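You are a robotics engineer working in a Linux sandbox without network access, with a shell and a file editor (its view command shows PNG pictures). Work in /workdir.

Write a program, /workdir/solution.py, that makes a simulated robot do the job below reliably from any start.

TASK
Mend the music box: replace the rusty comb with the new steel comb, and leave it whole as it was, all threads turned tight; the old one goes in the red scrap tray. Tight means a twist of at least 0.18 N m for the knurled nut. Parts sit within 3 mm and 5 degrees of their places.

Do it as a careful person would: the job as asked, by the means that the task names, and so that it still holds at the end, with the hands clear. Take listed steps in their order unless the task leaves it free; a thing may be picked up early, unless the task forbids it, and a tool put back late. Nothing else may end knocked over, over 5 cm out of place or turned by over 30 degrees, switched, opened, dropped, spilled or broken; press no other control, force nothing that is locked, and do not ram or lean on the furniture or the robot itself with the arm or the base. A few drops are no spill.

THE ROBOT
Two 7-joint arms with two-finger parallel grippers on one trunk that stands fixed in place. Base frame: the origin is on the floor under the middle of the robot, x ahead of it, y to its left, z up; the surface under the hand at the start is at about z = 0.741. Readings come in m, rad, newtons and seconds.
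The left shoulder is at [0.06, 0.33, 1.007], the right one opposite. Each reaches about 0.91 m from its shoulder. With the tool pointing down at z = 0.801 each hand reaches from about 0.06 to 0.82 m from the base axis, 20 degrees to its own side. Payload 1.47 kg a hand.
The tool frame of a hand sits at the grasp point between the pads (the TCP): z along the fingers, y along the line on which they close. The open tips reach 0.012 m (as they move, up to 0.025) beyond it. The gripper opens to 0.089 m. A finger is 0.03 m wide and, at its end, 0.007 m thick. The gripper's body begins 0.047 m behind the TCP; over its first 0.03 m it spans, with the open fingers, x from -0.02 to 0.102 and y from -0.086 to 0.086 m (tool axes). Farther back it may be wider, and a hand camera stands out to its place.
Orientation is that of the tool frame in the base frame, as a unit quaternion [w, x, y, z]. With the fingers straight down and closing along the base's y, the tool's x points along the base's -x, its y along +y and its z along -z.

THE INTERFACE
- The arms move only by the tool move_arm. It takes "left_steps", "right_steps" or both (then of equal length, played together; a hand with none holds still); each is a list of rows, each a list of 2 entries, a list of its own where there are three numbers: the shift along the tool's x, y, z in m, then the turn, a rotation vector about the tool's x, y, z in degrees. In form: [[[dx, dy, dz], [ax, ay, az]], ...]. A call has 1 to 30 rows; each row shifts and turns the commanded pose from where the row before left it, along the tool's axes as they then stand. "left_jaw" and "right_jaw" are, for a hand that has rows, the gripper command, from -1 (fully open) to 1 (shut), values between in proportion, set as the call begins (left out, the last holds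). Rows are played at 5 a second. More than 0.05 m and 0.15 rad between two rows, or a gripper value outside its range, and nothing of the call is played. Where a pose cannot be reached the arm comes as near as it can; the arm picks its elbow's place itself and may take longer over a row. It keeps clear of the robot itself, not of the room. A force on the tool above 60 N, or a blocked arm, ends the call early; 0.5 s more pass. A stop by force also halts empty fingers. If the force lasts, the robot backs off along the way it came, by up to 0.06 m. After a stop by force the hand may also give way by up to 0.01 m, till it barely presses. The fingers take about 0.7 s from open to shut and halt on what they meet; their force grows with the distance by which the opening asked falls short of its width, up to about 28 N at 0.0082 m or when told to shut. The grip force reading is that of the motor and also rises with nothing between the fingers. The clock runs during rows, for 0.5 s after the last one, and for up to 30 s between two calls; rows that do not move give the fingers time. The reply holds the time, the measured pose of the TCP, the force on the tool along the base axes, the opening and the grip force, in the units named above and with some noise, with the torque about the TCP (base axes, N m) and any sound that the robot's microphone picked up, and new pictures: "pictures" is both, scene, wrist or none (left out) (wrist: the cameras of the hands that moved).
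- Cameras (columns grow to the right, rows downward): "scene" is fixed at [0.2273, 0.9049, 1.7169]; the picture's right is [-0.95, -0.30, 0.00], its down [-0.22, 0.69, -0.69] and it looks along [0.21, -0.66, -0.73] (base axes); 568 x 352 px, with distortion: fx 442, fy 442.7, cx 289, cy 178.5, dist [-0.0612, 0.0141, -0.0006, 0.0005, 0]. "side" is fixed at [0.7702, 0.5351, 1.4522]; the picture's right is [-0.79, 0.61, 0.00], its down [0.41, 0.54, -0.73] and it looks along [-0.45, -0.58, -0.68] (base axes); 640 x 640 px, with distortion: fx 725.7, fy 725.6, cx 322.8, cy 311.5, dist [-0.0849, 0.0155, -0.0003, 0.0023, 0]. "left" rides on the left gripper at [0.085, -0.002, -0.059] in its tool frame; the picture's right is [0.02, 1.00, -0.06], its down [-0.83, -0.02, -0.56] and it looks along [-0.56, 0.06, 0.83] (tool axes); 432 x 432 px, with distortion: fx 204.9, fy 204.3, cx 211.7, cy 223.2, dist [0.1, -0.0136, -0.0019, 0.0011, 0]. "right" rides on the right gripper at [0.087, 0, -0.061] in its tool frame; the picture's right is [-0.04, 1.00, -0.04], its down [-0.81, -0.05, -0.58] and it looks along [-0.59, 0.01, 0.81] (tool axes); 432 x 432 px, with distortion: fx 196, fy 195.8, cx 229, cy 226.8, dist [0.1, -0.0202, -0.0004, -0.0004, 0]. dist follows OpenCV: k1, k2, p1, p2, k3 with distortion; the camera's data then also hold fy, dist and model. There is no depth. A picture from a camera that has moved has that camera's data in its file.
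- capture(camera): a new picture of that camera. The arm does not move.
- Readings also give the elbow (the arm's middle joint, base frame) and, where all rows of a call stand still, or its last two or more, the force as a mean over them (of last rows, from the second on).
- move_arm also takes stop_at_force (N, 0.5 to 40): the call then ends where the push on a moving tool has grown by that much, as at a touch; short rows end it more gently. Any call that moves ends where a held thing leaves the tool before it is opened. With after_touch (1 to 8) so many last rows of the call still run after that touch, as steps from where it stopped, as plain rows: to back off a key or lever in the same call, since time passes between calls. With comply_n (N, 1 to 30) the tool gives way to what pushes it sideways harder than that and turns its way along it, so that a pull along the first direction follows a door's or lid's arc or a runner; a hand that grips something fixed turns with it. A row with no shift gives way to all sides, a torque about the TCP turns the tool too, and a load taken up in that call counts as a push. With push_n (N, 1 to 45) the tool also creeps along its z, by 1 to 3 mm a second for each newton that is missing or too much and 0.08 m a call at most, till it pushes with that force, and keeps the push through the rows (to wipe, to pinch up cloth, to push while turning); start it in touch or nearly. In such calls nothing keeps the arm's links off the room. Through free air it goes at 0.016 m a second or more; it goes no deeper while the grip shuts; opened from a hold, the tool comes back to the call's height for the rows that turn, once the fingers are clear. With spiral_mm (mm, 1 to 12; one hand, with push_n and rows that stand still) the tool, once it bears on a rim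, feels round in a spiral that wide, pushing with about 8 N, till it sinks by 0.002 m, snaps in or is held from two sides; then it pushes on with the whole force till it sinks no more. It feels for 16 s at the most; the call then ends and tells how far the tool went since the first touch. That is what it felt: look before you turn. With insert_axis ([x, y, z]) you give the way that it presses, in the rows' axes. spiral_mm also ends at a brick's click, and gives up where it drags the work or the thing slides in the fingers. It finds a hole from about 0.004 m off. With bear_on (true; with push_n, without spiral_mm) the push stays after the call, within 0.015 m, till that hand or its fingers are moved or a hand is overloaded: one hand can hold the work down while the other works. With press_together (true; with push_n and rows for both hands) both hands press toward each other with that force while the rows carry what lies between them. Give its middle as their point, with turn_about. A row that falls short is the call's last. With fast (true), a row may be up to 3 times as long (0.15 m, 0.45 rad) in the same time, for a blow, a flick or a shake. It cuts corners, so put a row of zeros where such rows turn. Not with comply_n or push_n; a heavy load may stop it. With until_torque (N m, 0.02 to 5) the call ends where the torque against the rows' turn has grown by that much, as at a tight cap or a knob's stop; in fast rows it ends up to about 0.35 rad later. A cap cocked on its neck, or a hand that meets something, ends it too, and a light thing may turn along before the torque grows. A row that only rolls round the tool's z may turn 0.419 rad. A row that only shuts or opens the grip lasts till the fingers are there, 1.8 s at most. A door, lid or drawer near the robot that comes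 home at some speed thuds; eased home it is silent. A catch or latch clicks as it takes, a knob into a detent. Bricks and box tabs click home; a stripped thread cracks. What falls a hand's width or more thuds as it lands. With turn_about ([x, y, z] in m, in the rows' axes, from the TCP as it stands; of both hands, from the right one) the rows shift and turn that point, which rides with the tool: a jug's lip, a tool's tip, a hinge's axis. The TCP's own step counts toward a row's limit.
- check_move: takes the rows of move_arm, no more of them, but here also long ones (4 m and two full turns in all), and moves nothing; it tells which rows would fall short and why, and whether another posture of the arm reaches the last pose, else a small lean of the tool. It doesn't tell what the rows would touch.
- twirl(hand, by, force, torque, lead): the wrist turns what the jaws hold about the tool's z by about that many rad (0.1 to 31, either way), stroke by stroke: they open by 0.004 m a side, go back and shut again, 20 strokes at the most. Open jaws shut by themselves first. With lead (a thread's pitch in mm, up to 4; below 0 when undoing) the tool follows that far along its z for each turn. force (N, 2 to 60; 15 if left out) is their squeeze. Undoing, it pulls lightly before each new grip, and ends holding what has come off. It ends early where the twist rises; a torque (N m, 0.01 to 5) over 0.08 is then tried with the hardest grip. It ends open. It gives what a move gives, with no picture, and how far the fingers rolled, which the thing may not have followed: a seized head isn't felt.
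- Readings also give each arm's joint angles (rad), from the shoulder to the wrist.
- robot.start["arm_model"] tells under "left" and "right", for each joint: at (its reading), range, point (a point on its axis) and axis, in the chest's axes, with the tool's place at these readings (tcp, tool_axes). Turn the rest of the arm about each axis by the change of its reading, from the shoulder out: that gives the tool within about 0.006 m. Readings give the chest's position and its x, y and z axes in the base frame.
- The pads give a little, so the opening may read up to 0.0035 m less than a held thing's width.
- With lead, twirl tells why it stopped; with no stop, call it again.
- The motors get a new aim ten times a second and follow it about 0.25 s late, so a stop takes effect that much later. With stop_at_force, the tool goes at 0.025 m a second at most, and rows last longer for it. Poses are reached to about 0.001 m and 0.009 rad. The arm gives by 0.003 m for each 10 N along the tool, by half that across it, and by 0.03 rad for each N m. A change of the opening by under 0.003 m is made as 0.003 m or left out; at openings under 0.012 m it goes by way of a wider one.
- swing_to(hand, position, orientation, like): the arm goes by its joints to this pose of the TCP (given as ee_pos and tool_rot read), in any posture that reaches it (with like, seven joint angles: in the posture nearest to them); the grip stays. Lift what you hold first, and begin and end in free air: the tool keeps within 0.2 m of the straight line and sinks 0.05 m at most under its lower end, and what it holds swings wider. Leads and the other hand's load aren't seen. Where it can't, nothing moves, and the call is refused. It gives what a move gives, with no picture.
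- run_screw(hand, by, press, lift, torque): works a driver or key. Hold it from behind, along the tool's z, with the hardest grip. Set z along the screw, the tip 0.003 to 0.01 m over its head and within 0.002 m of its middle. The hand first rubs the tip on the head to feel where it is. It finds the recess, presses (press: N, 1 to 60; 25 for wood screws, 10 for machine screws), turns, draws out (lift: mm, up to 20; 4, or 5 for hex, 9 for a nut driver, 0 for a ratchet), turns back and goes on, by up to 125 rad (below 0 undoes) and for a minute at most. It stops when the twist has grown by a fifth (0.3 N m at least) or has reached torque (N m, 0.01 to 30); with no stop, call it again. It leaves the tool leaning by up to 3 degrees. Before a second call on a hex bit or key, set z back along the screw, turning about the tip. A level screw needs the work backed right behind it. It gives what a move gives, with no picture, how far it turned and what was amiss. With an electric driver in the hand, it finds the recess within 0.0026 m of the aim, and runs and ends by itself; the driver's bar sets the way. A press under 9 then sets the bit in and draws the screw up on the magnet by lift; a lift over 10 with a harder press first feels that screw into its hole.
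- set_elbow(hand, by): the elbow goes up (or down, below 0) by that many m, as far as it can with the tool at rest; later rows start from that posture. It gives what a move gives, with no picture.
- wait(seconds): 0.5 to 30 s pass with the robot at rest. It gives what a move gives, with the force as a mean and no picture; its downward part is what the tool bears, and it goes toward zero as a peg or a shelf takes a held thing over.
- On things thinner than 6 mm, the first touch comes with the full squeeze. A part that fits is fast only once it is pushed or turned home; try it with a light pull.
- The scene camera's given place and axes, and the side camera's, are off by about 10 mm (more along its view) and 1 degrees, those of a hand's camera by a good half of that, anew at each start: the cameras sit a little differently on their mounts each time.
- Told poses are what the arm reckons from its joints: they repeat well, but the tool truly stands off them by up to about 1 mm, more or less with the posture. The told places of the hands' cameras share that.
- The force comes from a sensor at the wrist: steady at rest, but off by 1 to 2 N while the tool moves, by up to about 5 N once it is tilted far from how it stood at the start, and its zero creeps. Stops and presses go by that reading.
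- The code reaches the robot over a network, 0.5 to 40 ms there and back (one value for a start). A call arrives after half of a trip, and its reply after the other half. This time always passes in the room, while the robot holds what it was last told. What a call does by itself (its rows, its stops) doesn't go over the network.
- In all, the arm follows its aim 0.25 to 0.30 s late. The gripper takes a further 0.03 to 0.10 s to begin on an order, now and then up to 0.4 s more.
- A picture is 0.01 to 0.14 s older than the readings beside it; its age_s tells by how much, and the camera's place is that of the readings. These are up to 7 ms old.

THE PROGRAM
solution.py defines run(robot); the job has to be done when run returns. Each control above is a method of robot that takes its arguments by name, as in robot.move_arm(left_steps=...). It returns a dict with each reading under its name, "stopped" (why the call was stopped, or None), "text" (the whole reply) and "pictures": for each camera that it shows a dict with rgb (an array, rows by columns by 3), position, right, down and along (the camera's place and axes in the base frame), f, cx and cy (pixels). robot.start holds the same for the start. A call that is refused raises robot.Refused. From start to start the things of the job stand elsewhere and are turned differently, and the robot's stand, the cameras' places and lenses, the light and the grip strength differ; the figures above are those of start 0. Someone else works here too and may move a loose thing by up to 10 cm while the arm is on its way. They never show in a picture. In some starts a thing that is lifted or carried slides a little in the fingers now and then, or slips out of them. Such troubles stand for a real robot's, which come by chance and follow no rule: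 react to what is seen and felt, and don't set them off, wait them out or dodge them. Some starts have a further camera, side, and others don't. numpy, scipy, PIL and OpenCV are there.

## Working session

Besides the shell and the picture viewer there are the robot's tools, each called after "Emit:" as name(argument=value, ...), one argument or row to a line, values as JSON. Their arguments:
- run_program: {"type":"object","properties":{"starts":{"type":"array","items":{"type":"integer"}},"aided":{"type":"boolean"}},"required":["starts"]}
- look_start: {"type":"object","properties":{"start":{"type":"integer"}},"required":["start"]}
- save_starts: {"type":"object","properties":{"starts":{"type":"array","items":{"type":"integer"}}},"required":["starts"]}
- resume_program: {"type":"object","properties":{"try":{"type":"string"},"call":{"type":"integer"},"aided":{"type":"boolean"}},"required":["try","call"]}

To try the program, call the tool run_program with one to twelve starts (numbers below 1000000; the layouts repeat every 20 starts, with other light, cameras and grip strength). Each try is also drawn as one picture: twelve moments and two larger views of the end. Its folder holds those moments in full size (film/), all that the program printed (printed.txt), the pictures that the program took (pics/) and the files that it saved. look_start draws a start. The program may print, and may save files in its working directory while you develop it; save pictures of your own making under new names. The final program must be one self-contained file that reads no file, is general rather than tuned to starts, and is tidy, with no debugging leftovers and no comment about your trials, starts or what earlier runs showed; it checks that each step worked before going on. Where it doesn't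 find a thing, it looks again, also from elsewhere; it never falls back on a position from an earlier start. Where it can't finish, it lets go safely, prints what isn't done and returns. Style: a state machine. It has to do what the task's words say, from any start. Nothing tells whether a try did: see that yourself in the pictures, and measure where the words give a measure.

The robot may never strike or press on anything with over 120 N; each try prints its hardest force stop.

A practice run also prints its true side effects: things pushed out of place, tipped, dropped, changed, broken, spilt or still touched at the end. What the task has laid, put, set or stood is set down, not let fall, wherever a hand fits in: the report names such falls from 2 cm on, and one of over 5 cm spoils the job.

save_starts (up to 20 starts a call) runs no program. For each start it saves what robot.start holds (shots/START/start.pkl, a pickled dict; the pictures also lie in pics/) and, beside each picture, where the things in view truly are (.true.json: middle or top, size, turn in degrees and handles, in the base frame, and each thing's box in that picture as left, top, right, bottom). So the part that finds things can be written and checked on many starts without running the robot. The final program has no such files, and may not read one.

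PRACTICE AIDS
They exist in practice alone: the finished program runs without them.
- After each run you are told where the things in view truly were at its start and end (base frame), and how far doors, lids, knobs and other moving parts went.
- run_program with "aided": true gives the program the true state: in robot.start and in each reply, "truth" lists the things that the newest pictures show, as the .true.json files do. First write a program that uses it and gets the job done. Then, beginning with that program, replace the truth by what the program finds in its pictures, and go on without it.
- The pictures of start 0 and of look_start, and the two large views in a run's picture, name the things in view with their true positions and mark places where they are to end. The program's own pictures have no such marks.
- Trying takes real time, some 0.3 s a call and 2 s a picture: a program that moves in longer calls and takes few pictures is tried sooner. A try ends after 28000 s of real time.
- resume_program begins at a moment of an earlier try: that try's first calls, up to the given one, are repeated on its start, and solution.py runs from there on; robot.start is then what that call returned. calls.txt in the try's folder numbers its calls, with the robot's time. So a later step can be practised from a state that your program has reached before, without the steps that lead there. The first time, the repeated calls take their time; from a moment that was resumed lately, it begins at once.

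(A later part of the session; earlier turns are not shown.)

```bash
cd /workdir && sed -n 520,1043p src/e_job.py
```

```text
    def run(self, state="survey"):
        while state != "done":
            try:
                state = getattr(self, state)()
            except (Setback, self.arm.robot.Refused) as setback:
                print(f"{state}: {setback}")
                self.setbacks += 1
                state = "recover" if self.setbacks < 15 else "give_up" if self.setbacks < 18 else "done"
            except GiveUp as reason:
                print(reason)
                self.setbacks = 15
                state = "give_up"

    # ---- finding the things

    def survey(self):
        for x, y, z in ((0.38, 0.2, 1.1), (0.46, 0.17, 1.15), (0.32, 0.26, 1.15)):
            for arm in self.arms:
                arm.follow([arm.upright([x, y * arm.sign, z], 0)], opening=0.089)
            views = [arm.look() for arm in self.arms]
            centre = np.array([0.45, 0, TABLE_GUESS])
            self.box, self.scale, box_score = find_box(views, centre, (0.3, 0.5))
            self.tray, tray_score = find_tray(views, centre, (0.3, 0.6), [(self.box, BOX_SOLID * self.scale)])
            if box_score > 0.45 and tray_score > 0.42:
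                self.tray.refit(views)
                self.bench = Bench(views, self.table, self.solids())
                self.overview = views
                return "calibrate"
        raise GiveUp("the music box or the scrap tray isn't in sight")

    def calibrate(self):
        self.arm = self.fitter = self.nearest_arm(self.box.p)
        self.rest(self.other(self.arm))
        self.measure_box(first=True)
        scale = self.scale
        nuts = [make_nut("left nut", scale, STUD_Y), make_nut("right nut", scale, -STUD_Y)]
        bar, old, new = make_bar(scale), make_comb("rusty comb", "rust", scale), make_comb("steel comb", "steel", scale)
        self.parts = [*nuts, bar, old, new]
        for part in (*nuts, bar, old):
            part.on_studs = True
        self.place_box(self.box)
        rise = self.touch(self.box((0, 0, NUT_SEAT * scale)), self.box.yaw + self.arm.sign * np.pi / 2)
        if abs(rise) > 0.027:
            self.arm.calibrated = False
            raise Setback("the fingers didn't feel what the camera saw")
        self.arm.mount[:3] += self.arm.look().told.R.T @ UP * rise
        self.place_box(self.box.shifted(UP * rise))
        self.tray.pose.p[2] = self.table
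        self.bench = Bench(self.overview, self.table, self.solids())
        new.pose, new.sure = self.spot_steel_comb(self.overview), False
        self.steps = [(nuts[0], ASIDE), (nuts[1], ASIDE), (bar, ASIDE), (old, TRAY),
                      (new, STUDS), (bar, STUDS), (nuts[0], STUDS), (nuts[1], STUDS)]
        return "begin_step"

    def begin_step(self):
        self.setbacks = 0
        if not self.steps:
            return "finish"
        print(f"{self.part.name} {self.place}")
        return "prepare"

    def prepare(self):
        """Measures the box afresh; its pictures will also show by their change where a part has fallen."""
        self.use(self.fitter)
        self.reference, self.origin = self.measure_box(), self.part.pose
        if self.place == TRAY:
            self.use(self.nearest_arm(self.tray.pose.p))
            self.measure_tray()
        return "locate" if self.part.sure else "search_table"

    def end_step(self):
        self.steps.pop(0)
        return "begin_step"

    def search_box(self):
        """Looks for a fallen part by what has changed on and round the box."""
        part, origin = self.part, self.origin
        self.use(self.fitter)
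        views = self.measure_box()
        changes = [Change(view, self.table + PLATE_TOP, self.solids(part), earlier)
                   for view, earlier in zip(views, self.reference)]
        gone = np.mean([change.scores(part.body, origin([part.body.middle]), origin.R[None])[0] for change in changes])
        fit = part.round and self.spot_on_stud(part, views)
        if fit or gone < -0.1 and not part.round:
            part.pose, part.sure = fit.pose if fit else origin, True
            return "found"
        for change in changes:
            change.ignore(origin, part.solid)
        hunt = self.hunt(part, changes, self.box.p, 0.35)
        for point in [hunt.pose(part.body.middle)] * bool(hunt.edges > 0.03) + [part.middle]:
            self.use(self.nearest_arm(point))
            if self.inspect(part, point, changes if norm(point - self.box.p) < 0.27 else ()):
                return "found"
        return "search_table"

    def search_table(self):
        """Looks for the part round where it was last, then farther out."""
        part = self.part
        last = part.middle * [1, 1, 0] + UP * self.table
        for dx, dy, height in ((0, 0, 0.17), (0, 0, 0.22), (-0.1, 0, 0.2), (0, 0.15, 0.2), (0, -0.15, 0.2),
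                               (0.12, 0, 0.2), (0, 0.3, 0.2), (0, -0.3, 0.2)):
            centre = last + [dx, dy, 0]
            self.use(self.nearest_arm(centre))
            view = self.look_down(centre, height, self.arm.aim[3] + (height > 0.21))
            fit = self.spot_level(part, view, centre)
            if fit and not part.fallen:
                part.pose, part.sure, part.on_studs = fit.pose, True, False
                return "prepare"
            lead = fit or self.hunt(part, [self.oddities(view, part)], centre, 0.14)
            likely = fit or lead.cover > 0.2 and part.shows_in(lead, [view], self.solids(part))
            if likely and self.inspect(part, lead.pose(part.body.middle)):
                return "found"
        part.fallen = True
        self.setbacks += 4
        raise Setback(f"the {part.name} isn't in sight")

    def found(self):
        """Decides what to do with a part that has turned up."""
        part = self.part
        offset = (self.box @ part.seat).inside(part.pose.p)
        level = part.pose.tilt < 0.05
        part.on_studs = level and norm(offset[:2]) < 0.004 and offset[2] < 0.01
        part.fallen = not part.on_studs and not (level and part.pose.p[2] < self.table + 0.002)
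        if self.place == TRAY and self.tray.holds(part):
            return "end_step"
        free = not part.fallen and self.clearance(part.pose, part.solid, self.obstacles(part)) > 0.025
        return "end_step" if self.place == ASIDE and free else "locate"

    def locate(self):
        """Chooses a grip, and looks closely on the way to it."""
        part = self.part
        plan = self.choose_grip(part.pose)
        if plan is None:
            part.sure, part.fallen = False, True
            pinchable = part.middle[2] > self.table + 0.03 and all(self.pincer(arm) is not None for arm in self.arms)
            return "pinch" if pinchable and self.setbacks % 4 < 3 else "push"
        arm, self.choice, self.opening = plan
        if not self.choice.upright and not self.other(arm).calibrated:
            self.use(self.other(arm))
        self.use(arm)
        if part.on_studs and self.witness is not arm:
            self.measure_box()
        aim = arm.aim_at(part.pose @ self.choice.pose)
        views = [] if part.on_studs or part.fallen else [self.look_down(part.pose.p, 0.14, aim[3])]
        self.travel(self.hover(aim, self.opening), opening=self.opening)
        if part.on_studs:
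            self.check_box()
        elif not part.fallen:
            fit = Fit([*views, arm.look()], part.shape, part.pose, part.slack(0.005, 0.002), (0.004, 0.002, 0.0015),
                      self.solids(part))
            if not part.borne_out(fit) or fit.holes < 0.55:
                part.sure = False
                raise Setback(f"the {part.name} isn't where it was")
            part.pose = fit.pose
        return "grasp"

    def push(self):
        """Slides a part that lies where the fingers can't get round it."""
        part = self.part
        self.use(self.nearest_arm(part.middle))
        start, end = self.push_plan()
        self.travel(self.hover(start, 0), opening=0)
        if self.arm.feel(start, 3, 0.003):
            self.arm.follow([raised(self.arm.aim, 0.002)])
        self.arm.feel(np.r_[end[:2], self.arm.aim[2:]], 4, 0.003)
        raise Setback(f"the {part.name} had to be slid clear")

    def pinch(self):
        """Lifts a long part out of a gap in the box between both hands, and lays it on the table."""
        part, (left, right) = self.part, self.arms
        self.rest(self.arm)
        for arm in self.arms:
            self.arm, aim = arm, self.pincer(arm)
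            self.travel(self.hover(aim, 0), opening=0)
            if arm.feel(aim, 3, 0.003):
                arm.follow([raised(arm.aim, 0.0015)])
        together(self.arms, np.zeros(3), push_n=12, press_together=True)
        if abs(norm(left.tool.p - right.tool.p) - part.length - 0.023) < 0.007:
            self.take(part, part.pose.inverse() @ self.arm.tool)
            shift = self.pinched_shift()
            together(self.arms, -0.004 * part.toothed * unit(part.pose.R[:, 0] * [1, 1, 0]))
            if together(self.arms, UP * (shift[2] + 0.145), stop_at_force=12):
                together(self.arms, shift * [1, 1, 0])
                together(self.arms, -UP * 0.145, stop_at_force=5)
        for arm in self.arms:
            arm.follow([arm.aim - np.r_[0.01 * unit(arm.tool.R[:2, 2]), 0, 0, 0, 0]], step=0.003)
        raise Setback(f"the {part.name} had to be lifted clear")

    # ---- taking a part

    def holding(self, arm, grip):
        return abs(arm.opening - grip.width) < 0.0045

    def take(self, part, grip):
        self.held, self.grip, self.span = part, grip, self.arm.opening

    def measure_grip(self):
        """Updates where the part sits in the fingers; gives False if it isn't seen there, or has tilted."""
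        part, view = self.held, self.arm.look()
        pose = self.held_pose
        slack = [0.0005, 0.0005, 0.005, 0, 0, 0] if part.round else [0.005, 0.005, 0.005, 0, 0, 0.02]
        fit = Fit([view], part.shape, pose, slack, (0.007, 0.003, 0.0015))
        if fit.holes < 0.45 or abs(self.arm.opening - self.span) > 0.0007:
            return False
        if norm((fit.pose.p - pose.p)[:2]) < 0.0015:
            slack[:2] = 0.0003, 0.0003
            fit = Fit([view], part.shape, Pose([*pose.p[:2], fit.pose.p[2]], fit.pose.R), slack, (0.002, 0.0015))
        self.grip = fit.pose.inverse() @ view.tool
        return True

    def grasp(self):
        part, arm = self.part, self.arm
        aim = arm.aim_at(part.pose @ self.choice.pose)
        arm.settle(self.hover(aim, self.opening))
        part.sure = False
        if arm.feel(aim, 5, 0.004):
            if norm(arm.aim[:3] - aim[:3]) > 0.0025:
                part.fallen = not part.on_studs
                raise Setback(f"the fingers met something on the way to the {part.name}")
            arm.follow([raised(arm.aim, 0.001)])
        if part.round and part.on_studs:
            return "unscrew"
        arm.pause(4, opening=0)
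        if not self.holding(arm, self.choice):
            raise Setback(f"the {part.name} isn't between the fingers")
        self.take(part, self.choice.pose if part.fallen else part.pose.inverse() @ arm.tool)
        self.regrip = part.fallen
        if not (part.on_studs or part.fallen or self.measure_grip()):
            self.held = None
            raise Setback(f"the {part.name} doesn't sit right in the fingers")
        return "lift"

    def unscrew(self):
        """Undoes the nut till a light pull lifts it; the fingers follow it up only so far that they keep their hold."""
        nut, arm = self.part, self.arm
        lowest = (self.box @ nut.seat).p[2] + nut.grip_height + FINGER_TIP
        rolled = self.loosen()
        for _ in range(12):
            height = np.clip(arm.aim[2], lowest - 0.001, lowest + 0.004)
            if height != arm.aim[2]:
                arm.follow([raised(arm.aim, height - arm.aim[2])], step=0.002)
            rolled += arm.twirl(-11 if rolled < 20 else -5, lead=-LEAD)
            if "nothing" in arm.stopped:
                break
            if "come off" in arm.stopped or (arm.stopped or rolled > 25) and self.comes_up():
                self.take(nut, self.choice.pose)
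                self.regrip = False
                return "lift"
        raise Setback(f"the {nut.name} didn't come off")

    def loosen(self):
        """Turns the nut with the hardest grip, ever more briskly, till it runs lightly; gives the last turn."""
        arm = self.arm
        for attempt in range(8):
            stroke = arm.turned(2) - arm.aim[3]
            arm.pause(4, opening=0)
            arm.roll(arm.turned(2), 0.4 if attempt else 0.14)
            light = abs(arm.read("ft_torque")[2]) < 0.07 and stroke > 1
            arm.pause(4, opening=self.opening)
            if light:
                break
            arm.roll(arm.turned(-2 - 0.1 * attempt))
        return stroke

    def comes_up(self):
        arm = self.arm
        seated = arm.aim
        arm.pause(4, opening=0)
        resting = arm.force()
        if not arm.feel(raised(seated, 0.006), 7, 0.001) and resting[2] - arm.force()[2] < 3.5:
            return True
        arm.follow([seated], step=0.002)
        arm.pause(3, opening=self.opening)
        return False

    def lift(self):
        part, arm = self.part, self.arm
        start = arm.aim
        top = raised(start, max(self.floor([start])[0] + 0.003 - start[2], 0.015))
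        for _ in range(5):
            if not arm.feel(top, 12, 0.003):
                part.on_studs = part.tight = False
                return "carry"
            top[:2] += self.ease(np.zeros(3))
        arm.feel(np.r_[arm.aim[:2], start[2:]], 15)
        self.held = None
        raise Setback(f"the {part.name} sticks")

    def ease(self, resting):
        """Gives way to the sideways force on the tool; gives the shift."""
        shift = np.clip((self.arm.force() - resting)[:2] * 0.0003, -0.001, 0.001)
        self.arm.follow([self.arm.aim + np.r_[shift, 0, 0, 0, 0]])
        return shift

    def hand_over(self):
        """Passes a part that lay on its side or back to the other hand, which takes it from above."""
        part, giver, taker = self.part, self.arm, self.other(self.arm)
        pose, grip = self.meeting(taker)
        offer = giver.aim_at(pose @ self.grip)
        self.travel(np.r_[giver.aim[:2], offer[2], giver.aim[3:]])
        self.travel(offer)
        pose, views = self.held_pose, []
        for back in (0.1, 0.04):
            taker.glide([drawn_back(taker.aim_at(pose @ grip.pose), back)], opening=grip.width + 0.014)
            views.append(taker.look())
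        fit = Fit(views, part.shape, pose, [0.002] * 3 + [0.02] * 3, (0.005, 0.003, 0.0015),
                  [(giver.tool, hand_solid(giver.opening + 0.002))])
        if not part.borne_out(fit):
            raise Setback(f"the {part.name} isn't seen in the other hand")
        aim = taker.aim_at(fit.pose @ grip.pose)
        taker.settle(drawn_back(aim, 0.025))
        taker.feel(aim, 4)
        taker.pause(4, opening=0)
        if not self.holding(taker, grip):
            raise Setback(f"the other hand didn't get the {part.name}")
        self.arm, self.choice = taker, grip
        self.take(part, grip.pose)
        giver.pause(3, opening=giver.opening + 0.01)
        self.rest(giver)
        self.travel(taker.upright(aim[:3], aim[3]))
        return "carry"

    # ---- bringing it to its place

    def carry(self):
        part, arm = self.part, self.arm
        if not self.choice.upright:
            return "hand_over"
        seen = not self.regrip and self.measure_grip()
        self.goal = None
        if self.place == STUDS and seen or self.place == TRAY and not (self.regrip and arm.wound):
            self.goal = self.final_pose(arm, self.grip)
        if self.goal is None:
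            self.goal, state, height = self.parking_pose(), "set_aside", 0.016
        elif self.place == TRAY:
            state, height = "scrap", TRAY_RIM + 0.012
        else:
            state, height = "put_on", STUD_TIP * self.scale - part.seat.p[2] + 0.013
        aim = raised(arm.aim_at(self.goal @ self.grip), height)
        if state == "put_on":
            aim[:3] -= heading(aim[3]) * (0.03 + heading(aim[3]) @ (aim[:3] - self.box.p))
        self.travel(*self.low_route(aim))
        return state

    def shun_goal(self, reason):
        self.bench.room[norm((self.bench.grid - self.goal.p)[..., :2]) < 0.05] = 0
        raise Setback(reason)

    def set_down(self):
        """Lowers the part to the goal till it touches, and lets go."""
        part, arm = self.held, self.arm
        level = self.goal.tilt < 0.05 and self.measure_grip()
        above, aim = arm.aim, arm.aim_at(self.goal @ self.grip)
        touched = arm.feel(np.r_[aim[:2], self.table + FINGER_TIP - 0.005, aim[3:]], 3, 0.0015)
        if not touched or arm.tool.p[2] > aim[2] + 0.01 and level and self.setbacks < 4:
            arm.follow([above], step=0.005)
            self.shun_goal(f"the {part.name} found no level place")
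        part.pose = Pose.level([*self.held_pose.p[:2], self.goal(corners(part.solid))[..., 2].min()], self.goal.yaw)
        self.let_go()

    def let_go(self):
        arm = self.arm
        arm.pause(3, opening=self.choice.width + 0.01)
        self.held = None
        arm.glide([raised(arm.aim, 0.05)], 0.008)

    def lies_there(self, part, view):
        fit = Fit([view], part.shape, part.pose, part.slack(0.003, 0), (0.004, 0.002), self.solids(part))
        part.sure = part.borne_out(fit)
        part.fallen = not part.sure
        if part.sure:
            part.pose = fit.pose
        return part.sure

    def goal_is_bare(self, view):
        grid = level_grid(self.goal.p, 0.15, 0.002)
        rgb, valid = view.flatten(grid, self.solids() + self.load(view))
        valid &= ~self.bench.at(self.bench.beyond, grid)
        colour = tint(rgb)
        odd = valid & (norm(colour - np.median(colour[valid | ~valid.any()], 0)) > 0.14)
        odd = cv2.morphologyEx(np.uint8(odd), cv2.MORPH_OPEN, disc(2))
        return odd[gap(self.goal, self.held.solid, grid) < 0.025].sum() < 30

    def set_aside(self):
        if self.setbacks < 4 and not self.goal_is_bare(self.arm.look()):
            self.shun_goal(f"something lies where the {self.part.name} was to go")
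        self.set_down()
        if not self.lies_there(self.part, self.arm.look()):
            raise Setback(f"the {self.part.name} doesn't lie as it was put")
        if self.place != ASIDE:
            raise Setback(f"the {self.part.name} has to be gripped afresh")
        return "end_step"

    def scrap(self):
        part, above, known, view = self.part, self.arm.aim, self.tray.pose, self.arm.look()
        rim = Fit([view], self.tray.shape, known, [0.003, 0.003, 0, 0, 0, 0.03], (0.004, 0.002),
                  [(self.box, BOX_SOLID * self.scale)] + self.load(view))
        if self.setbacks or rim.edges < 0.45 or not rim.pose.near(known, 0.004, 0.06):
            self.measure_tray()
            if not self.tray.pose.near(known, 0.008, 0.1):
                raise Setback("the tray has been moved")
            self.travel(above)
        self.set_down()
        self.lies_there(part, self.arm.look())
        if not self.lies_there(part, self.measure_tray()) or not self.tray.holds(part):
            part.sure, part.fallen = False, True
            raise Setback(f"the {part.name} isn't in the tray")
        return "end_step"

    def put_on(self):
        """Threads the part onto the studs, feeling for them if it lands on their tips."""
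        part, arm = self.part, self.arm
        self.check_box()
        self.regrip = True
        tips = STUD_TIP * self.scale - part.seat.p[2]
        arm.glide([raised(arm.aim_at(self.goal @ self.grip), tips + 0.013)], 0.012)
        if not self.measure_grip():
            raise Setback(f"the {part.name} doesn't sit right in the fingers")
        home = arm.aim_at(self.goal @ self.grip)
        arm.settle(raised(home, tips + 0.004))
        resting, height = arm.force(), np.inf
        for _ in range(6):
            arm.feel(np.r_[arm.aim[:2], home[2] - 0.004, home[3:]], 6, 0.0015)
            if arm.tool.p[2] - home[2] > tips - 0.0045:
                self.measure_grip()
            before, height = height, self.held_pose.p[2] - self.goal.p[2]
            if height < (tips - 0.0045 if part.round else 0.008 if height > before - 0.0005 else 0.0025):
                part.on_studs, part.sure, part.pose = True, True, self.box @ part.seat
                self.ease(resting)
                if part.round:
                    return "tighten"
                self.let_go()
                return "check_seat"
            if height > tips - 0.0045 and not self.grope(resting):
                break
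            self.ease(resting)
        arm.follow([np.r_[arm.aim[:2], home[2] + tips + 0.014, home[3:]]], step=0.003)
        raise Setback(f"the {part.name} won't go onto the studs")

    def grope(self, resting):
        """Slides the part round on the studs' tips under a light push; gives True once it sinks."""
        arm = self.arm
        pressed, level = raised(arm.aim, -0.0025), arm.tool.p[2]
        for radius, count in ((0, 1), (0.0012, 6), (0.0024, 10)):
            for offset in circle(0, 0, 0, radius, count)[:, :3]:
                arm.follow([pressed + np.r_[offset, 0, 0, 0]], step=0.001)
                if arm.force()[2] - resting[2] < 2.5 and arm.tool.p[2] < level - 0.0012:
                    return True
        return False

    def tighten(self):
        """Runs the nut down till it takes the torque, with the fingertips clear of the bar."""
        nut, arm = self.part, self.arm
        x, y, _ = self.held_pose.p
        arm.pause(3, opening=nut.width + 0.01)
        self.held = None
        on_bar = nut.pose.p[2] + FINGER_TIP
        rolled, verdict = 0, ""
        while rolled < 55 and not verdict:
            left = max(THREAD * self.scale - rolled * LEAD / (2000 * np.pi), 0)
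            if not rolled or arm.aim[2] < on_bar + nut.grip_height + left - 0.002:
                arm.settle(np.r_[x, y, on_bar + nut.grip_height + left, arm.aim[3], 0, 0])
            rolled += 0.5 + arm.twirl(14, lead=LEAD if left else 0.1, torque=TORQUE)
            verdict = arm.stopped if arm.aim[2] > on_bar + 0.001 else ""
        slipped = re.search(r"slip, at about ([\d.]+)", verdict)
        nut.tight = "rose to the torque" in verdict or bool(slipped and float(slipped[1]) > 0.21)
        arm.glide([raised(arm.aim, 0.04)], 0.008)
        return "check_seat"

    def check_seat(self):
        """Feels whether the part is all the way down; a cocked nut takes the torque too, but stands proud."""
        part = self.part
        rise = self.touch(part.pose((0, 0, part.height)), self.box.yaw + self.arm.sign * np.pi / 2)
        if abs(rise) > 0.0025 or part.round and not part.tight:
            part.tight, part.sure = False, part.round and -0.0025 < rise < 0.01
            raise Setback(f"the {part.name} isn't fast on its seat")
        return "end_step"

    # ---- trouble, and the end

    def recover(self):
        arm, idle = self.arm, self.other(self.arm)
        idle.pause(3, opening=min(idle.opening + 0.01, 0.089))
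        self.rest(idle)
        arm.pause(2)
        if self.held and self.holding(arm, self.choice):
            self.regrip |= arm.wound
            return "carry"
        if self.held:
            lost, self.held = self.held, None
            lost.pose, lost.sure, lost.on_studs, lost.fallen = self.held_pose, False, False, True
        else:
            arm.pause(3, opening=max(arm.opening, min(arm.opening + 0.008, self.opening or 0)))
        self.withdraw(arm)
        if self.setbacks > 2:
            self.rest(arm)
        if not self.steps:
            return "survey"
        if self.part.tight:
            return "check_seat"
        if self.part.sure:
            return "prepare"
        return "search_box" if self.part.fallen or self.part.on_studs else "search_table"

    def finish(self):
        for arm in self.arms:
            self.rest(arm)
        print("The music box is mended.")
        return "done"

    def give_up(self):
        print("Not done:", ", ".join(f"{part.name} {place}" for part, place in self.steps) or "the whole job")
        if self.held:
            self.travel(self.arm.upright(self.arm.aim[:3] + UP * 0.02, self.arm.aim[3]))
            self.arm.feel(np.r_[self.arm.aim[:2], self.table + FINGER_TIP, self.arm.aim[3:]], 3, 0.003)
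            self.let_go()
        for arm in self.arms if self.bench else ():
            self.rest(arm)
        return "done"


def run(robot):
    Job(robot).run()
```

```bash
cd /workdir && cat src/c_arm.py src/d_world.py
```

```text
# ---------------------------------------------------------------- arms
# An aim is the tool's x, y, z, its yaw, and its lean from straight down (a turn about x and y).

DOWN = np.diag([-1.0, 1.0, -1.0])
WRIST = 0.25
STILL = [[0.0, 0.0, 0.0], [0.0, 0.0, 0.0]]


class Setback(Exception):
    """A step didn't work out; the job looks again and goes on."""


class GiveUp(Exception):
    """The job can't be finished."""


def lean(aim):
    return turn([*aim[4:], 0])


def tool_pose(aim):
    return Pose(aim[:3], lean(aim) @ turn(UP * aim[3]) @ DOWN)


def raised(aim, by):
    return aim + np.r_[UP * by, 0, 0, 0]


def drawn_back(aim, by):
    return aim - np.r_[tool_pose(aim).R[:, 2] * by, 0, 0, 0]


class Arm:
    """One arm. Rows count from the commanded pose, so that pose is kept here as aim."""

    def __init__(self, robot, side):
        self.robot, self.side = robot, side
        self.sign = 1 if side == "left" else -1
        self.shoulder = np.array([0.06, 0.33 * self.sign, 1.007])
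        self.elbow = np.array([0.08, 0.42 * self.sign, 1.27])
        self.mount = PLAIN_MOUNT.copy()
        self.calibrated = False
        self.reply = robot.start
        self.aim = self.measured()

    def read(self, name):
        return np.array(self.reply[f"{self.side}_{name}"])

    @property
    def tool(self):
        w, x, y, z = self.read("tool_rot")
        return Pose(self.read("ee_pos"), Rotation.from_quat([x, y, z, w]).as_matrix())

    @property
    def opening(self):
        return float(self.read("grip_width"))

    @property
    def stopped(self):
        return self.reply["stopped"] or ""

    @property
    def wound(self):
        """Whether the elbow has drifted so far round that the shoulder may come to its end."""
        return abs(self.read("joint angles")[2]) > 1.3

    def forearm(self, aim):
        """About the forearm's direction, as it is with the tool's lean taken out."""
        return unit(drawn_back(aim, WRIST)[:3] - self.elbow) @ lean(aim)

    def twist(self, aim):
        """The wrist's turn from the one yaw that it can't take."""
        x, y, _ = self.forearm(aim)
        return self.sign * (aim[3] - np.arctan2(y, x))

    def twisted(self, aim, twist):
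        return aim + [0, 0, 0, self.sign * (twist - self.twist(aim)), 0, 0]

    def turned(self, by):
        """The yaw after a turn by so much, or as far as the wrist goes."""
        return self.twisted(self.aim, np.clip(self.twist(self.aim) + self.sign * by, 0.45, 2 * np.pi - 0.45))[3]

    def aim_at(self, tool, twist=np.pi):
        """The aim for a tool pose, its yaw unwrapped around the given twist of the wrist."""
        swing = unit(np.cross(tool.R[:, 2], UP)) * (np.pi - tool.tilt)
        aim = np.r_[tool.p, Pose(R=turn(-swing) @ tool.R).yaw, swing[:2]]
        return self.twisted(aim, twist + wrap(self.twist(aim) - twist))

    def measured(self):
        return self.aim_at(self.tool, self.read("joint angles")[6] + np.pi)

    def reaches(self, aim, spare=0.0):
        wrist = drawn_back(aim, WRIST)[:3] - self.shoulder
        out, leaning = norm(wrist[:2]), norm(aim[4:])
        return (out > 0.2 and np.hypot(out - 0.076, wrist[2]) < 0.62 and self.forearm(aim)[2] > -0.87
                and abs(self.twist(aim) - np.pi) < 2.75 - 0.4 * leaning - spare)

    def upright(self, point, yaw):
        """An aim pointing down at a point, as near to the yaw as the wrist allows."""
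        aim = np.r_[point, yaw, 0, 0]
        return self.twisted(aim, np.clip(self.twist(aim) % (2 * np.pi), 0.5, 2 * np.pi - 0.5))

    def play(self, rows, opening=None, **options):
        if opening is not None:
            options[f"{self.side}_jaw"] = float(np.clip(1 - 2 * opening / 0.089, -1, 1))
        self.reply = self.robot.move_arm(**{f"{self.side}_steps": rows}, **options)

    def pause(self, rows=1, opening=None, **options):
        self.play([STILL] * rows, opening, **options)

    def follow(self, aims, step=0.03, opening=None, stop_at_force=None):
        """Goes through the aims in straight lines. Gives False if it stopped at a touch."""
        path = [self.aim]
        for aim in aims:
            change = aim - path[-1]
            count = int(np.ceil(max(norm(change[:3]) / step, np.abs(change[3:]).sum() / 0.14, 1)))
            path += list(np.linspace(path[-1], aim, count + 1)[1:])
        options = {"stop_at_force": stop_at_force} if stop_at_force else {}
        for first in range(0, len(path) - 1, 30):
            part = path[first:first + 31]
            poses = [tool_pose(aim) for aim in part]
            moves = [a.inverse() @ b for a, b in zip(poses, poses[1:])]
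            self.play([[m.p.tolist(), Rotation.from_matrix(m.R).as_rotvec(degrees=True).tolist()]
                       for m in moves], opening, **options)
            self.aim, opening = part[-1], None
            if self.stopped:
                self.take_up(part)
                if stop_at_force and "force on the tool changed" in self.stopped:
                    return False
                raise Setback(self.stopped)
            if self.astray():
                self.pause(2)
                if self.astray():
                    self.aim = self.measured()
                    raise Setback("the arm fell short of its aim")
        return True

    def roll(self, yaw, step=0.4):
        """Turns the tool about its own axis."""
        count = max(int(np.ceil(abs(yaw - self.aim[3]) / step)), 1)
        self.play([[STILL[0], [0.0, 0.0, float(np.degrees(self.aim[3] - yaw)) / count]]] * count)
        self.aim = self.measured() if self.stopped else np.r_[self.aim[:3], yaw, self.aim[4:]]

    def astray(self):
        error = self.measured() - self.aim
        return norm(error[:3]) > 0.008 or norm(error[3:]) > 0.04

    def take_up(self, path):
        """After a stop, the commanded pose is where the tool got to on its path."""
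        here = self.measured()
        line = np.concatenate([np.linspace(a, b, 40) for a, b in zip(path, path[1:])])
        off = norm((line - here) * [1, 1, 1, 0.2, 0.2, 0.2])
        self.aim = line[off.argmin()] if off.min() < 0.003 else here

    def glide(self, aims, step=0.02, opening=None):
        """Goes through free air, where what error is left shows how the commanded pose has drifted."""
        self.follow(aims, step, opening)
        error = self.measured() - self.aim
        self.aim = self.aim + 0.6 * error
        return error

    def settle(self, aim):
        for _ in range(3):
            error = self.glide([aim], 0.01)
            if norm(error[:3]) < 0.0008 and norm(error[3:]) < 0.01:
                break

    def feel(self, aim, force, step=0.002):
        """Moves gently toward an aim; gives True if it touched something on the way."""
        return not self.follow([aim], step=step, stop_at_force=force)

    def force(self):
        self.pause(3)
        return self.read("mean force")

    def look(self):
        self.pause(pictures="wrist")
        return View(self.reply["pictures"][self.side], self.mount, self.tool, self.opening)

    def unwind(self):
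        """Brings the elbow back up, and the shoulder to the middle of its range."""
        self.reply = self.robot.set_elbow(hand=self.side, by=0.3)
        if self.wound:
            like = self.read("joint angles") * [0, 0, 0, 1, 0, 1, 1]
            self.reply = self.robot.swing_to(hand=self.side, position=self.read("ee_pos").tolist(),
                                             orientation=self.read("tool_rot").tolist(), like=like.tolist())
        self.aim = self.measured()

    def twirl(self, by, **options):
        """Gives how far the fingers rolled."""
        self.reply = self.robot.twirl(hand=self.side, by=by, force=20, **options)
        self.aim = self.measured()
        return abs(self.reply.get("fingers rolled", by))


def together(arms, shift, **options):
    """Moves both hands by the same shift; gives False if they were stopped."""
    count = int(np.clip(norm(shift) / 0.008, 5, 30))
    rows = {f"{arm.side}_steps": [[(shift @ tool_pose(arm.aim).R / count).tolist(), STILL[1]]] * count for arm in arms}
    reply = arms[0].robot.move_arm(**rows, **options)
    for arm in arms:
        arm.reply = reply
        arm.aim = arm.measured()
    return not reply["stopped"]


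# ---------------------------------------------------------------- the things

COLLAR = 0.35
NUT_SLIDES = (0, 0.008, -0.008)
SLIDES = (0, 0.012, -0.012, 0.024, -0.024, 0.037, -0.037)


class Grip:
    """A way to hold a part: the tool's pose in its frame and the width between the pads.

    With an upright grip the part can be set down the right way up.
    """

    def __init__(self, tips, approach, closing, width, cost, upright=True):
        approach, closing = np.array(approach, float), np.array(closing, float)
        self.pose = Pose(tips - approach * finger_tip(width), np.c_[np.cross(closing, approach), closing, approach])
        self.width, self.cost, self.upright = width, cost, upright


class Part:
    """A loose part: its shape, how it is gripped, its seat on the box and where it is now."""

    def __init__(self, name, metal, scale, solid, outline, holes, bore, grip_height, seat):
        self.name, self.metal = name, metal
        self.solid = solid * scale
        self.shape = Shape(scaled(outline, scale), np.array(holes) * scale, bore * scale, None, 0.5)
        self.width, self.length, self.height = np.ptp(self.solid[0], axis=0)
        self.grip_height = grip_height
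        self.seat = Pose(np.array(seat) * scale)
        self.round = len(holes) == 1
        self.toothed = len(solid) > 1
        self.body = Body(self.prisms(), self.shape.holes, self.shape.bore)
        self.grips = sorted([*self.top_grips(), *self.other_grips()], key=lambda grip: grip.cost)
        self.pose = None
        self.sure = True
        self.on_studs = self.tight = self.fallen = False

    def prisms(self):
        """The part as profiles, each with the line along which it is drawn out."""
        if self.round:
            neck = COLLAR * self.height
            wheel, collar = (circle(0, 0, neck, share * self.width, 16)[:, :3] for share in (0.49, 0.31))
            return [(wheel, UP * (self.height - neck)), (collar[::-1], -UP * neck)]
        (back, end, _), (front, _, top) = self.solid[0]
        tips, _, thin = self.solid[-1, 1]
        profile = [(back, 0), (back, top), (front, top)] + [(front, thin), (tips, thin)] * self.toothed + [(tips, 0)]
        return [(np.array([(x, end, z) for x, z in profile]), np.array([0, -2 * end, 0]))]

    def top_grips(self):
        """The grips from above; those at the middle and at full depth cost nothing."""
        for angle, slide, rise in product(np.radians(range(0, 360, 15) if self.round else (90, -90)),
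                                          NUT_SLIDES if self.round else SLIDES,
                                          self.height * np.array((0, 0.35, 0.52) if self.round else (0, 0.2))):
            yield Grip(slide * heading(angle) + UP * (self.grip_height + rise), -UP, heading(angle + np.pi / 2),
                       self.width, 20 * abs(slide) + 60 * rise)

    def other_grips(self):
        """The grips for a part that lies on its side or on its back."""
        if self.round:
            for angle in np.radians(range(0, 360, 15)):
                closing = heading(angle + np.pi / 2)
                for slide in NUT_SLIDES:
                    yield Grip(slide * heading(angle) + UP * (COLLAR * self.height - 0.002), UP, closing,
                               0.62 * self.width, 2 + 20 * abs(slide), False)
                for tilt, slide, way in product((50, 72), NUT_SLIDES, (1, -1)):
                    slant = turn(closing * np.radians(tilt))
                    yield Grip(UP * 0.68 * self.height - slant @ (UP * 0.0045 + heading(angle) * slide), -slant @ UP,
                               way * closing, self.width, 0.03 * tilt + 20 * abs(slide))
                for slide, way in product(NUT_SLIDES, (1, -1)):
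                    yield Grip(UP * self.height / 2 + slide * closing, heading(angle), way * UP, self.height,
                               3.5 + 20 * abs(slide))
            return
        back, front = self.solid[0, 0, 0], self.solid[-1, 1, 0]
        for slide, way in product(SLIDES, (1, -1)):
            cost = 2.5 - 12 * abs(slide)
            for side, depth in product((1, -1), (0.003, -0.002)):
                yield Grip([side * depth, slide, self.height / 2], [side, 0, 0], way * UP, self.height,
                           cost - 60 * depth, False)
            if self.toothed:
                yield Grip([(back + front) / 2, slide, 0.7 * self.height], UP, [way, 0, 0], front - back, cost, False)
                rocked = Pose([-back, slide, self.height], turn([0, np.arctan2(0.75 * self.height, front + back), 0]))
                yield Grip(rocked([(front + 3 * back) / 2, 0, 0]), rocked.R[:, 2], way * rocked.R[:, 0],
                           front - back, cost, False)

    def points(self, pose=None):
        return (pose or self.pose)(self.body.ridges[:, 0] + self.body.middle)

    @property
    def middle(self):
        return self.pose(self.body.middle)

    def looks_right(self, view, pose, solids):
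        """Whether the colour at a pose is that of the part's metal; glare may be brass or steel."""
        points = pose(skin(self.solid * [0.7, 0.7, 1], 0.003))
        points = points[view.sees(points, solids)]
        if not len(points):
            return False
        red, green, blue = np.median(view.sample(view.project(points)[None])[0], 0) + 12
        if green > 245:
            return self.metal != "rust"
        if green > 1.42 * blue and ((red / green) ** 2 < green / blue or self.round):
            return self.metal == "brass"
        return self.metal == ("rust" if red > 1.55 * blue else "steel")

    def slack(self, sideways, upward):
        """The freedoms of a fit in which the part stays level."""
        return [sideways, sideways, upward, 0, 0, 0 if self.round else 0.05]

    def shows_in(self, hunt, views, solids, rigour=1.0):
        needed = np.interp(hunt.cover, [-0.3, 0, 0.3], [0.2, 0.13, 0.1] if self.round else [0.55, 0.34, 0.22])
        return hunt.edges > rigour * needed and any(self.looks_right(view, hunt.pose, solids) for view in views)

    def borne_out(self, fit):
        return fit.edges > (0.3 if self.round else 0.47) and fit.holes > 0.45


def make_nut(name, scale, y):
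    return Part(name, "brass", scale, blocks((-0.013, 0.013, -0.013, 0.013, 0, 0.016)),
                circle(0, 0, 0.016, 0.0126, 28), [(0, 0, 0.016)], 0.003, 0.0045, (0, y, NUT_SEAT))


def make_bar(scale):
    return Part("clamp bar", "brass", scale, blocks((-0.009, 0.009, -0.052, 0.052, 0, 0.009)),
                rectangle(-0.009, 0.009, -0.052, 0.052, 0.009),
                [(0, STUD_Y, 0.009), (0, -STUD_Y, 0.009)], 0.0035, 0.002, (0, 0, BAR_SEAT))


def make_comb(name, metal, scale):
    teeth = rectangle(0.009, 0.0415, -0.054, 0.054, 0.003)
    outline = np.r_[rectangle(-0.009, 0.009, -0.055, 0.055, 0.012), teeth[teeth[:, 3] > 0.5]]
    solid = blocks((-0.009, 0.009, -0.055, 0.055, 0, 0.012), (0.009, 0.0415, -0.054, 0.054, 0, 0.003))
    return Part(name, metal, scale, solid, outline, [(0, STUD_Y, 0.012), (0, -STUD_Y, 0.012)], 0.0035, 0.005,
                (0, 0, COMB_SEAT))


class Tray:
    def __init__(self, pose, half):
        self.pose, self.half = pose, half

    @property
    def shape(self):
        x, y = self.half
        return Shape(rectangle(-x, x, -y, y, TRAY_RIM), channel=redness)

    @property
    def solid(self):
        x, y = self.half
        wall = 0.005
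        return blocks((-x, wall - x, -y, y, 0, TRAY_RIM), (x - wall, x, -y, y, 0, TRAY_RIM),
                      (-x, x, -y, wall - y, 0, TRAY_RIM), (-x, x, y - wall, y, 0, TRAY_RIM),
                      (-x, x, -y, y, 0, TRAY_FLOOR))

    def holds(self, part):
        points = self.pose.inside(part.points())
        return (np.abs(points[:, :2]) < self.half).all() and points[:, 2].min() < TRAY_FLOOR + 0.004

    def refit(self, views, solids=()):
        """Fits the rim's place and size, from the outside in; gives how well the pictures bear it out."""
        slack = np.array([0.02, 0.02, 0.2, 0.1, 0.1])
        self.half = self.half + 0.006

        def unpack(x):
            x = x * slack
            return self.pose.nudged([x[0], x[1], 0, 0, 0, x[2]]), np.r_[1 + x[3:], 1]

        def residuals(x):
            pose, stretch = unpack(x)
            return np.concatenate([sighting.errors(pose, stretch=stretch) for sighting in sightings] + [x])

        for reach in (0.02, 0.01, 0.003):
            sightings = [Sighting(view, self.shape, self.pose, reach, solids) for view in views]
            self.pose, stretch = unpack(least_squares(residuals, np.zeros(5), max_nfev=15, x_scale=0.2).x)
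            self.half = self.half * stretch[:2]
        return Fit(views, self.shape, self.pose, [0.001, 0.001, 0, 0, 0, 0], [0.002], solids).edges


class Bench:
    """The table top as the survey shows it: where it is bare, and what stands around."""

    CELL = 0.005

    def __init__(self, views, table, solids):
        self.grid = level_grid(np.array([0.5, 0.0, table]), (0.4, 0.7), self.CELL)
        bare, pale, seen, behind = (np.zeros(self.grid.shape[:2], bool) for _ in range(4))
        for view in views:
            rgb, valid = view.flatten(self.grid, solids)
            behind |= view.flatten(self.grid)[1] & ~valid
            log, colour = np.log(cv2.medianBlur(np.uint8(rgb), 3) + 12.0), tint(rgb)
            near = valid & (np.abs(self.grid[..., 0] - 0.42) < 0.15) & (np.abs(self.grid[..., 1]) < 0.45)
            bare |= valid & (norm(colour - np.median(colour[near], 0)) < 0.14)
            red, _, blue = np.moveaxis(log - np.median(log[near], 0), -1, 0)
            pale |= valid & (blue > 0.2) & (blue > red + 0.2)
            seen |= valid
        other = cv2.morphologyEx(np.uint8(~bare & (seen | ~behind)), cv2.MORPH_OPEN, disc(2))
        leaflet, self.leaflet = self.find_leaflet(pale)
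        self.beyond = (cv2.morphologyEx(other, cv2.MORPH_OPEN, disc(16)) | leaflet) > 0
        self.room = cv2.distanceTransform(1 - (other | leaflet), cv2.DIST_L2, 3) * self.CELL
        self.inset = cv2.distanceTransform(np.uint8(~self.beyond), cv2.DIST_L2, 3) * self.CELL

    def find_leaflet(self, pale):
        """The large pale thing at the back: its cells, and points on its face, which leans away."""
        back = cv2.morphologyEx(np.uint8(pale & (self.grid[..., 0] > 0.5)), cv2.MORPH_CLOSE, disc(2))
        count, labels, stats, _ = cv2.connectedComponentsWithStats(back, connectivity=4)
        cells, areas = np.zeros_like(back), stats[1:, cv2.CC_STAT_AREA]
        if count < 2 or areas.max() * self.CELL ** 2 < 0.008:
            return cells, np.zeros((0, 3))
        hull = cv2.convexHull(cv2.findNonZero(np.uint8(labels == areas.argmax() + 1)))
        cv2.fillConvexPoly(cells, hull, 1)
        hull = cv2.approxPolyDP(hull, 3, True)[:, 0]
        ends = self.grid[hull[:, 1], hull[:, 0]]
        sides = np.roll(ends, -1, 0) - ends
        front = (ends + sides / 2)[:, 0] < ends[:, 0].mean()
        foot = (np.abs(sides[:, 1]) * front).argmax()
        points = self.grid[::2, ::2][cells[::2, ::2] > 0]
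        along = (points - ends[foot]) @ unit(sides[foot])
        depth = np.abs(np.cross(unit(sides[foot]), points - ends[foot])[:, 2])
        within = (along > along[depth < 0.04].min() - 0.01) & (along < along[depth < 0.04].max() + 0.01)
        return cells, (points + np.minimum(0.015 + 1.5 * depth, 0.3)[:, None] * UP)[within]

    def at(self, layer, points):
        cells = np.rint((np.asarray(points)[..., :2] - self.grid[0, 0, :2]) / self.CELL).astype(int)
        cells = np.clip(cells, 0, np.array(layer.shape) - 1)
        return layer[cells[..., 0], cells[..., 1]]


def find_box(views, centre, half):
    """The box by the edges of its brass plate: pose (or its half turn), scale and score."""
    grid = level_grid(centre + UP * PLATE_TOP, half, 0.003)
    plate = rectangle(*(np.array(PLATE) - [BOX_MIDDLE, BOX_MIDDLE, 0, 0]), 0)
    scales = (0.9, 0.94, 0.98, 1.02, 1.06, 1.1, 1.14)
    brass = False
    for rgb, valid in (view.flatten(grid) for view in views):
        brass = brass | valid & (yellowness(rgb) > np.median(yellowness(rgb)) + 0.25)
    best = search(views, [scaled(plate, s) for s in scales], grid, np.radians(np.arange(-90, 90, 3)), yellowness,
                  allowed=cv2.blur(np.float32(brass), (41, 41)) > 0.08)
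    score, middle, number = peaks(best, grid, 1, 0.05)[0]
    return middle @ Pose((-BOX_MIDDLE * scales[number], 0, -PLATE_TOP)), scales[number], score


def half_turned(box, scale):
    return box @ Pose.level((2 * BOX_MIDDLE * scale, 0, 0), np.pi)


def find_tray(views, centre, half, solids):
    grid = level_grid(centre + UP * 0.015, half, 0.003)
    halves = [np.array([x, y]) for x in (0.048, 0.056) for y in (0.072, 0.082)]
    outlines = [rectangle(-x, x, -y, y, 0) for x, y in halves]
    best = search(views, outlines, grid, np.radians(np.arange(-90, 90, 4)), redness, solids)
    score, pose, number = peaks(best, grid, 1, 0.05)[0]
    return Tray(pose.shifted(-UP * 0.015), halves[number]), score
```

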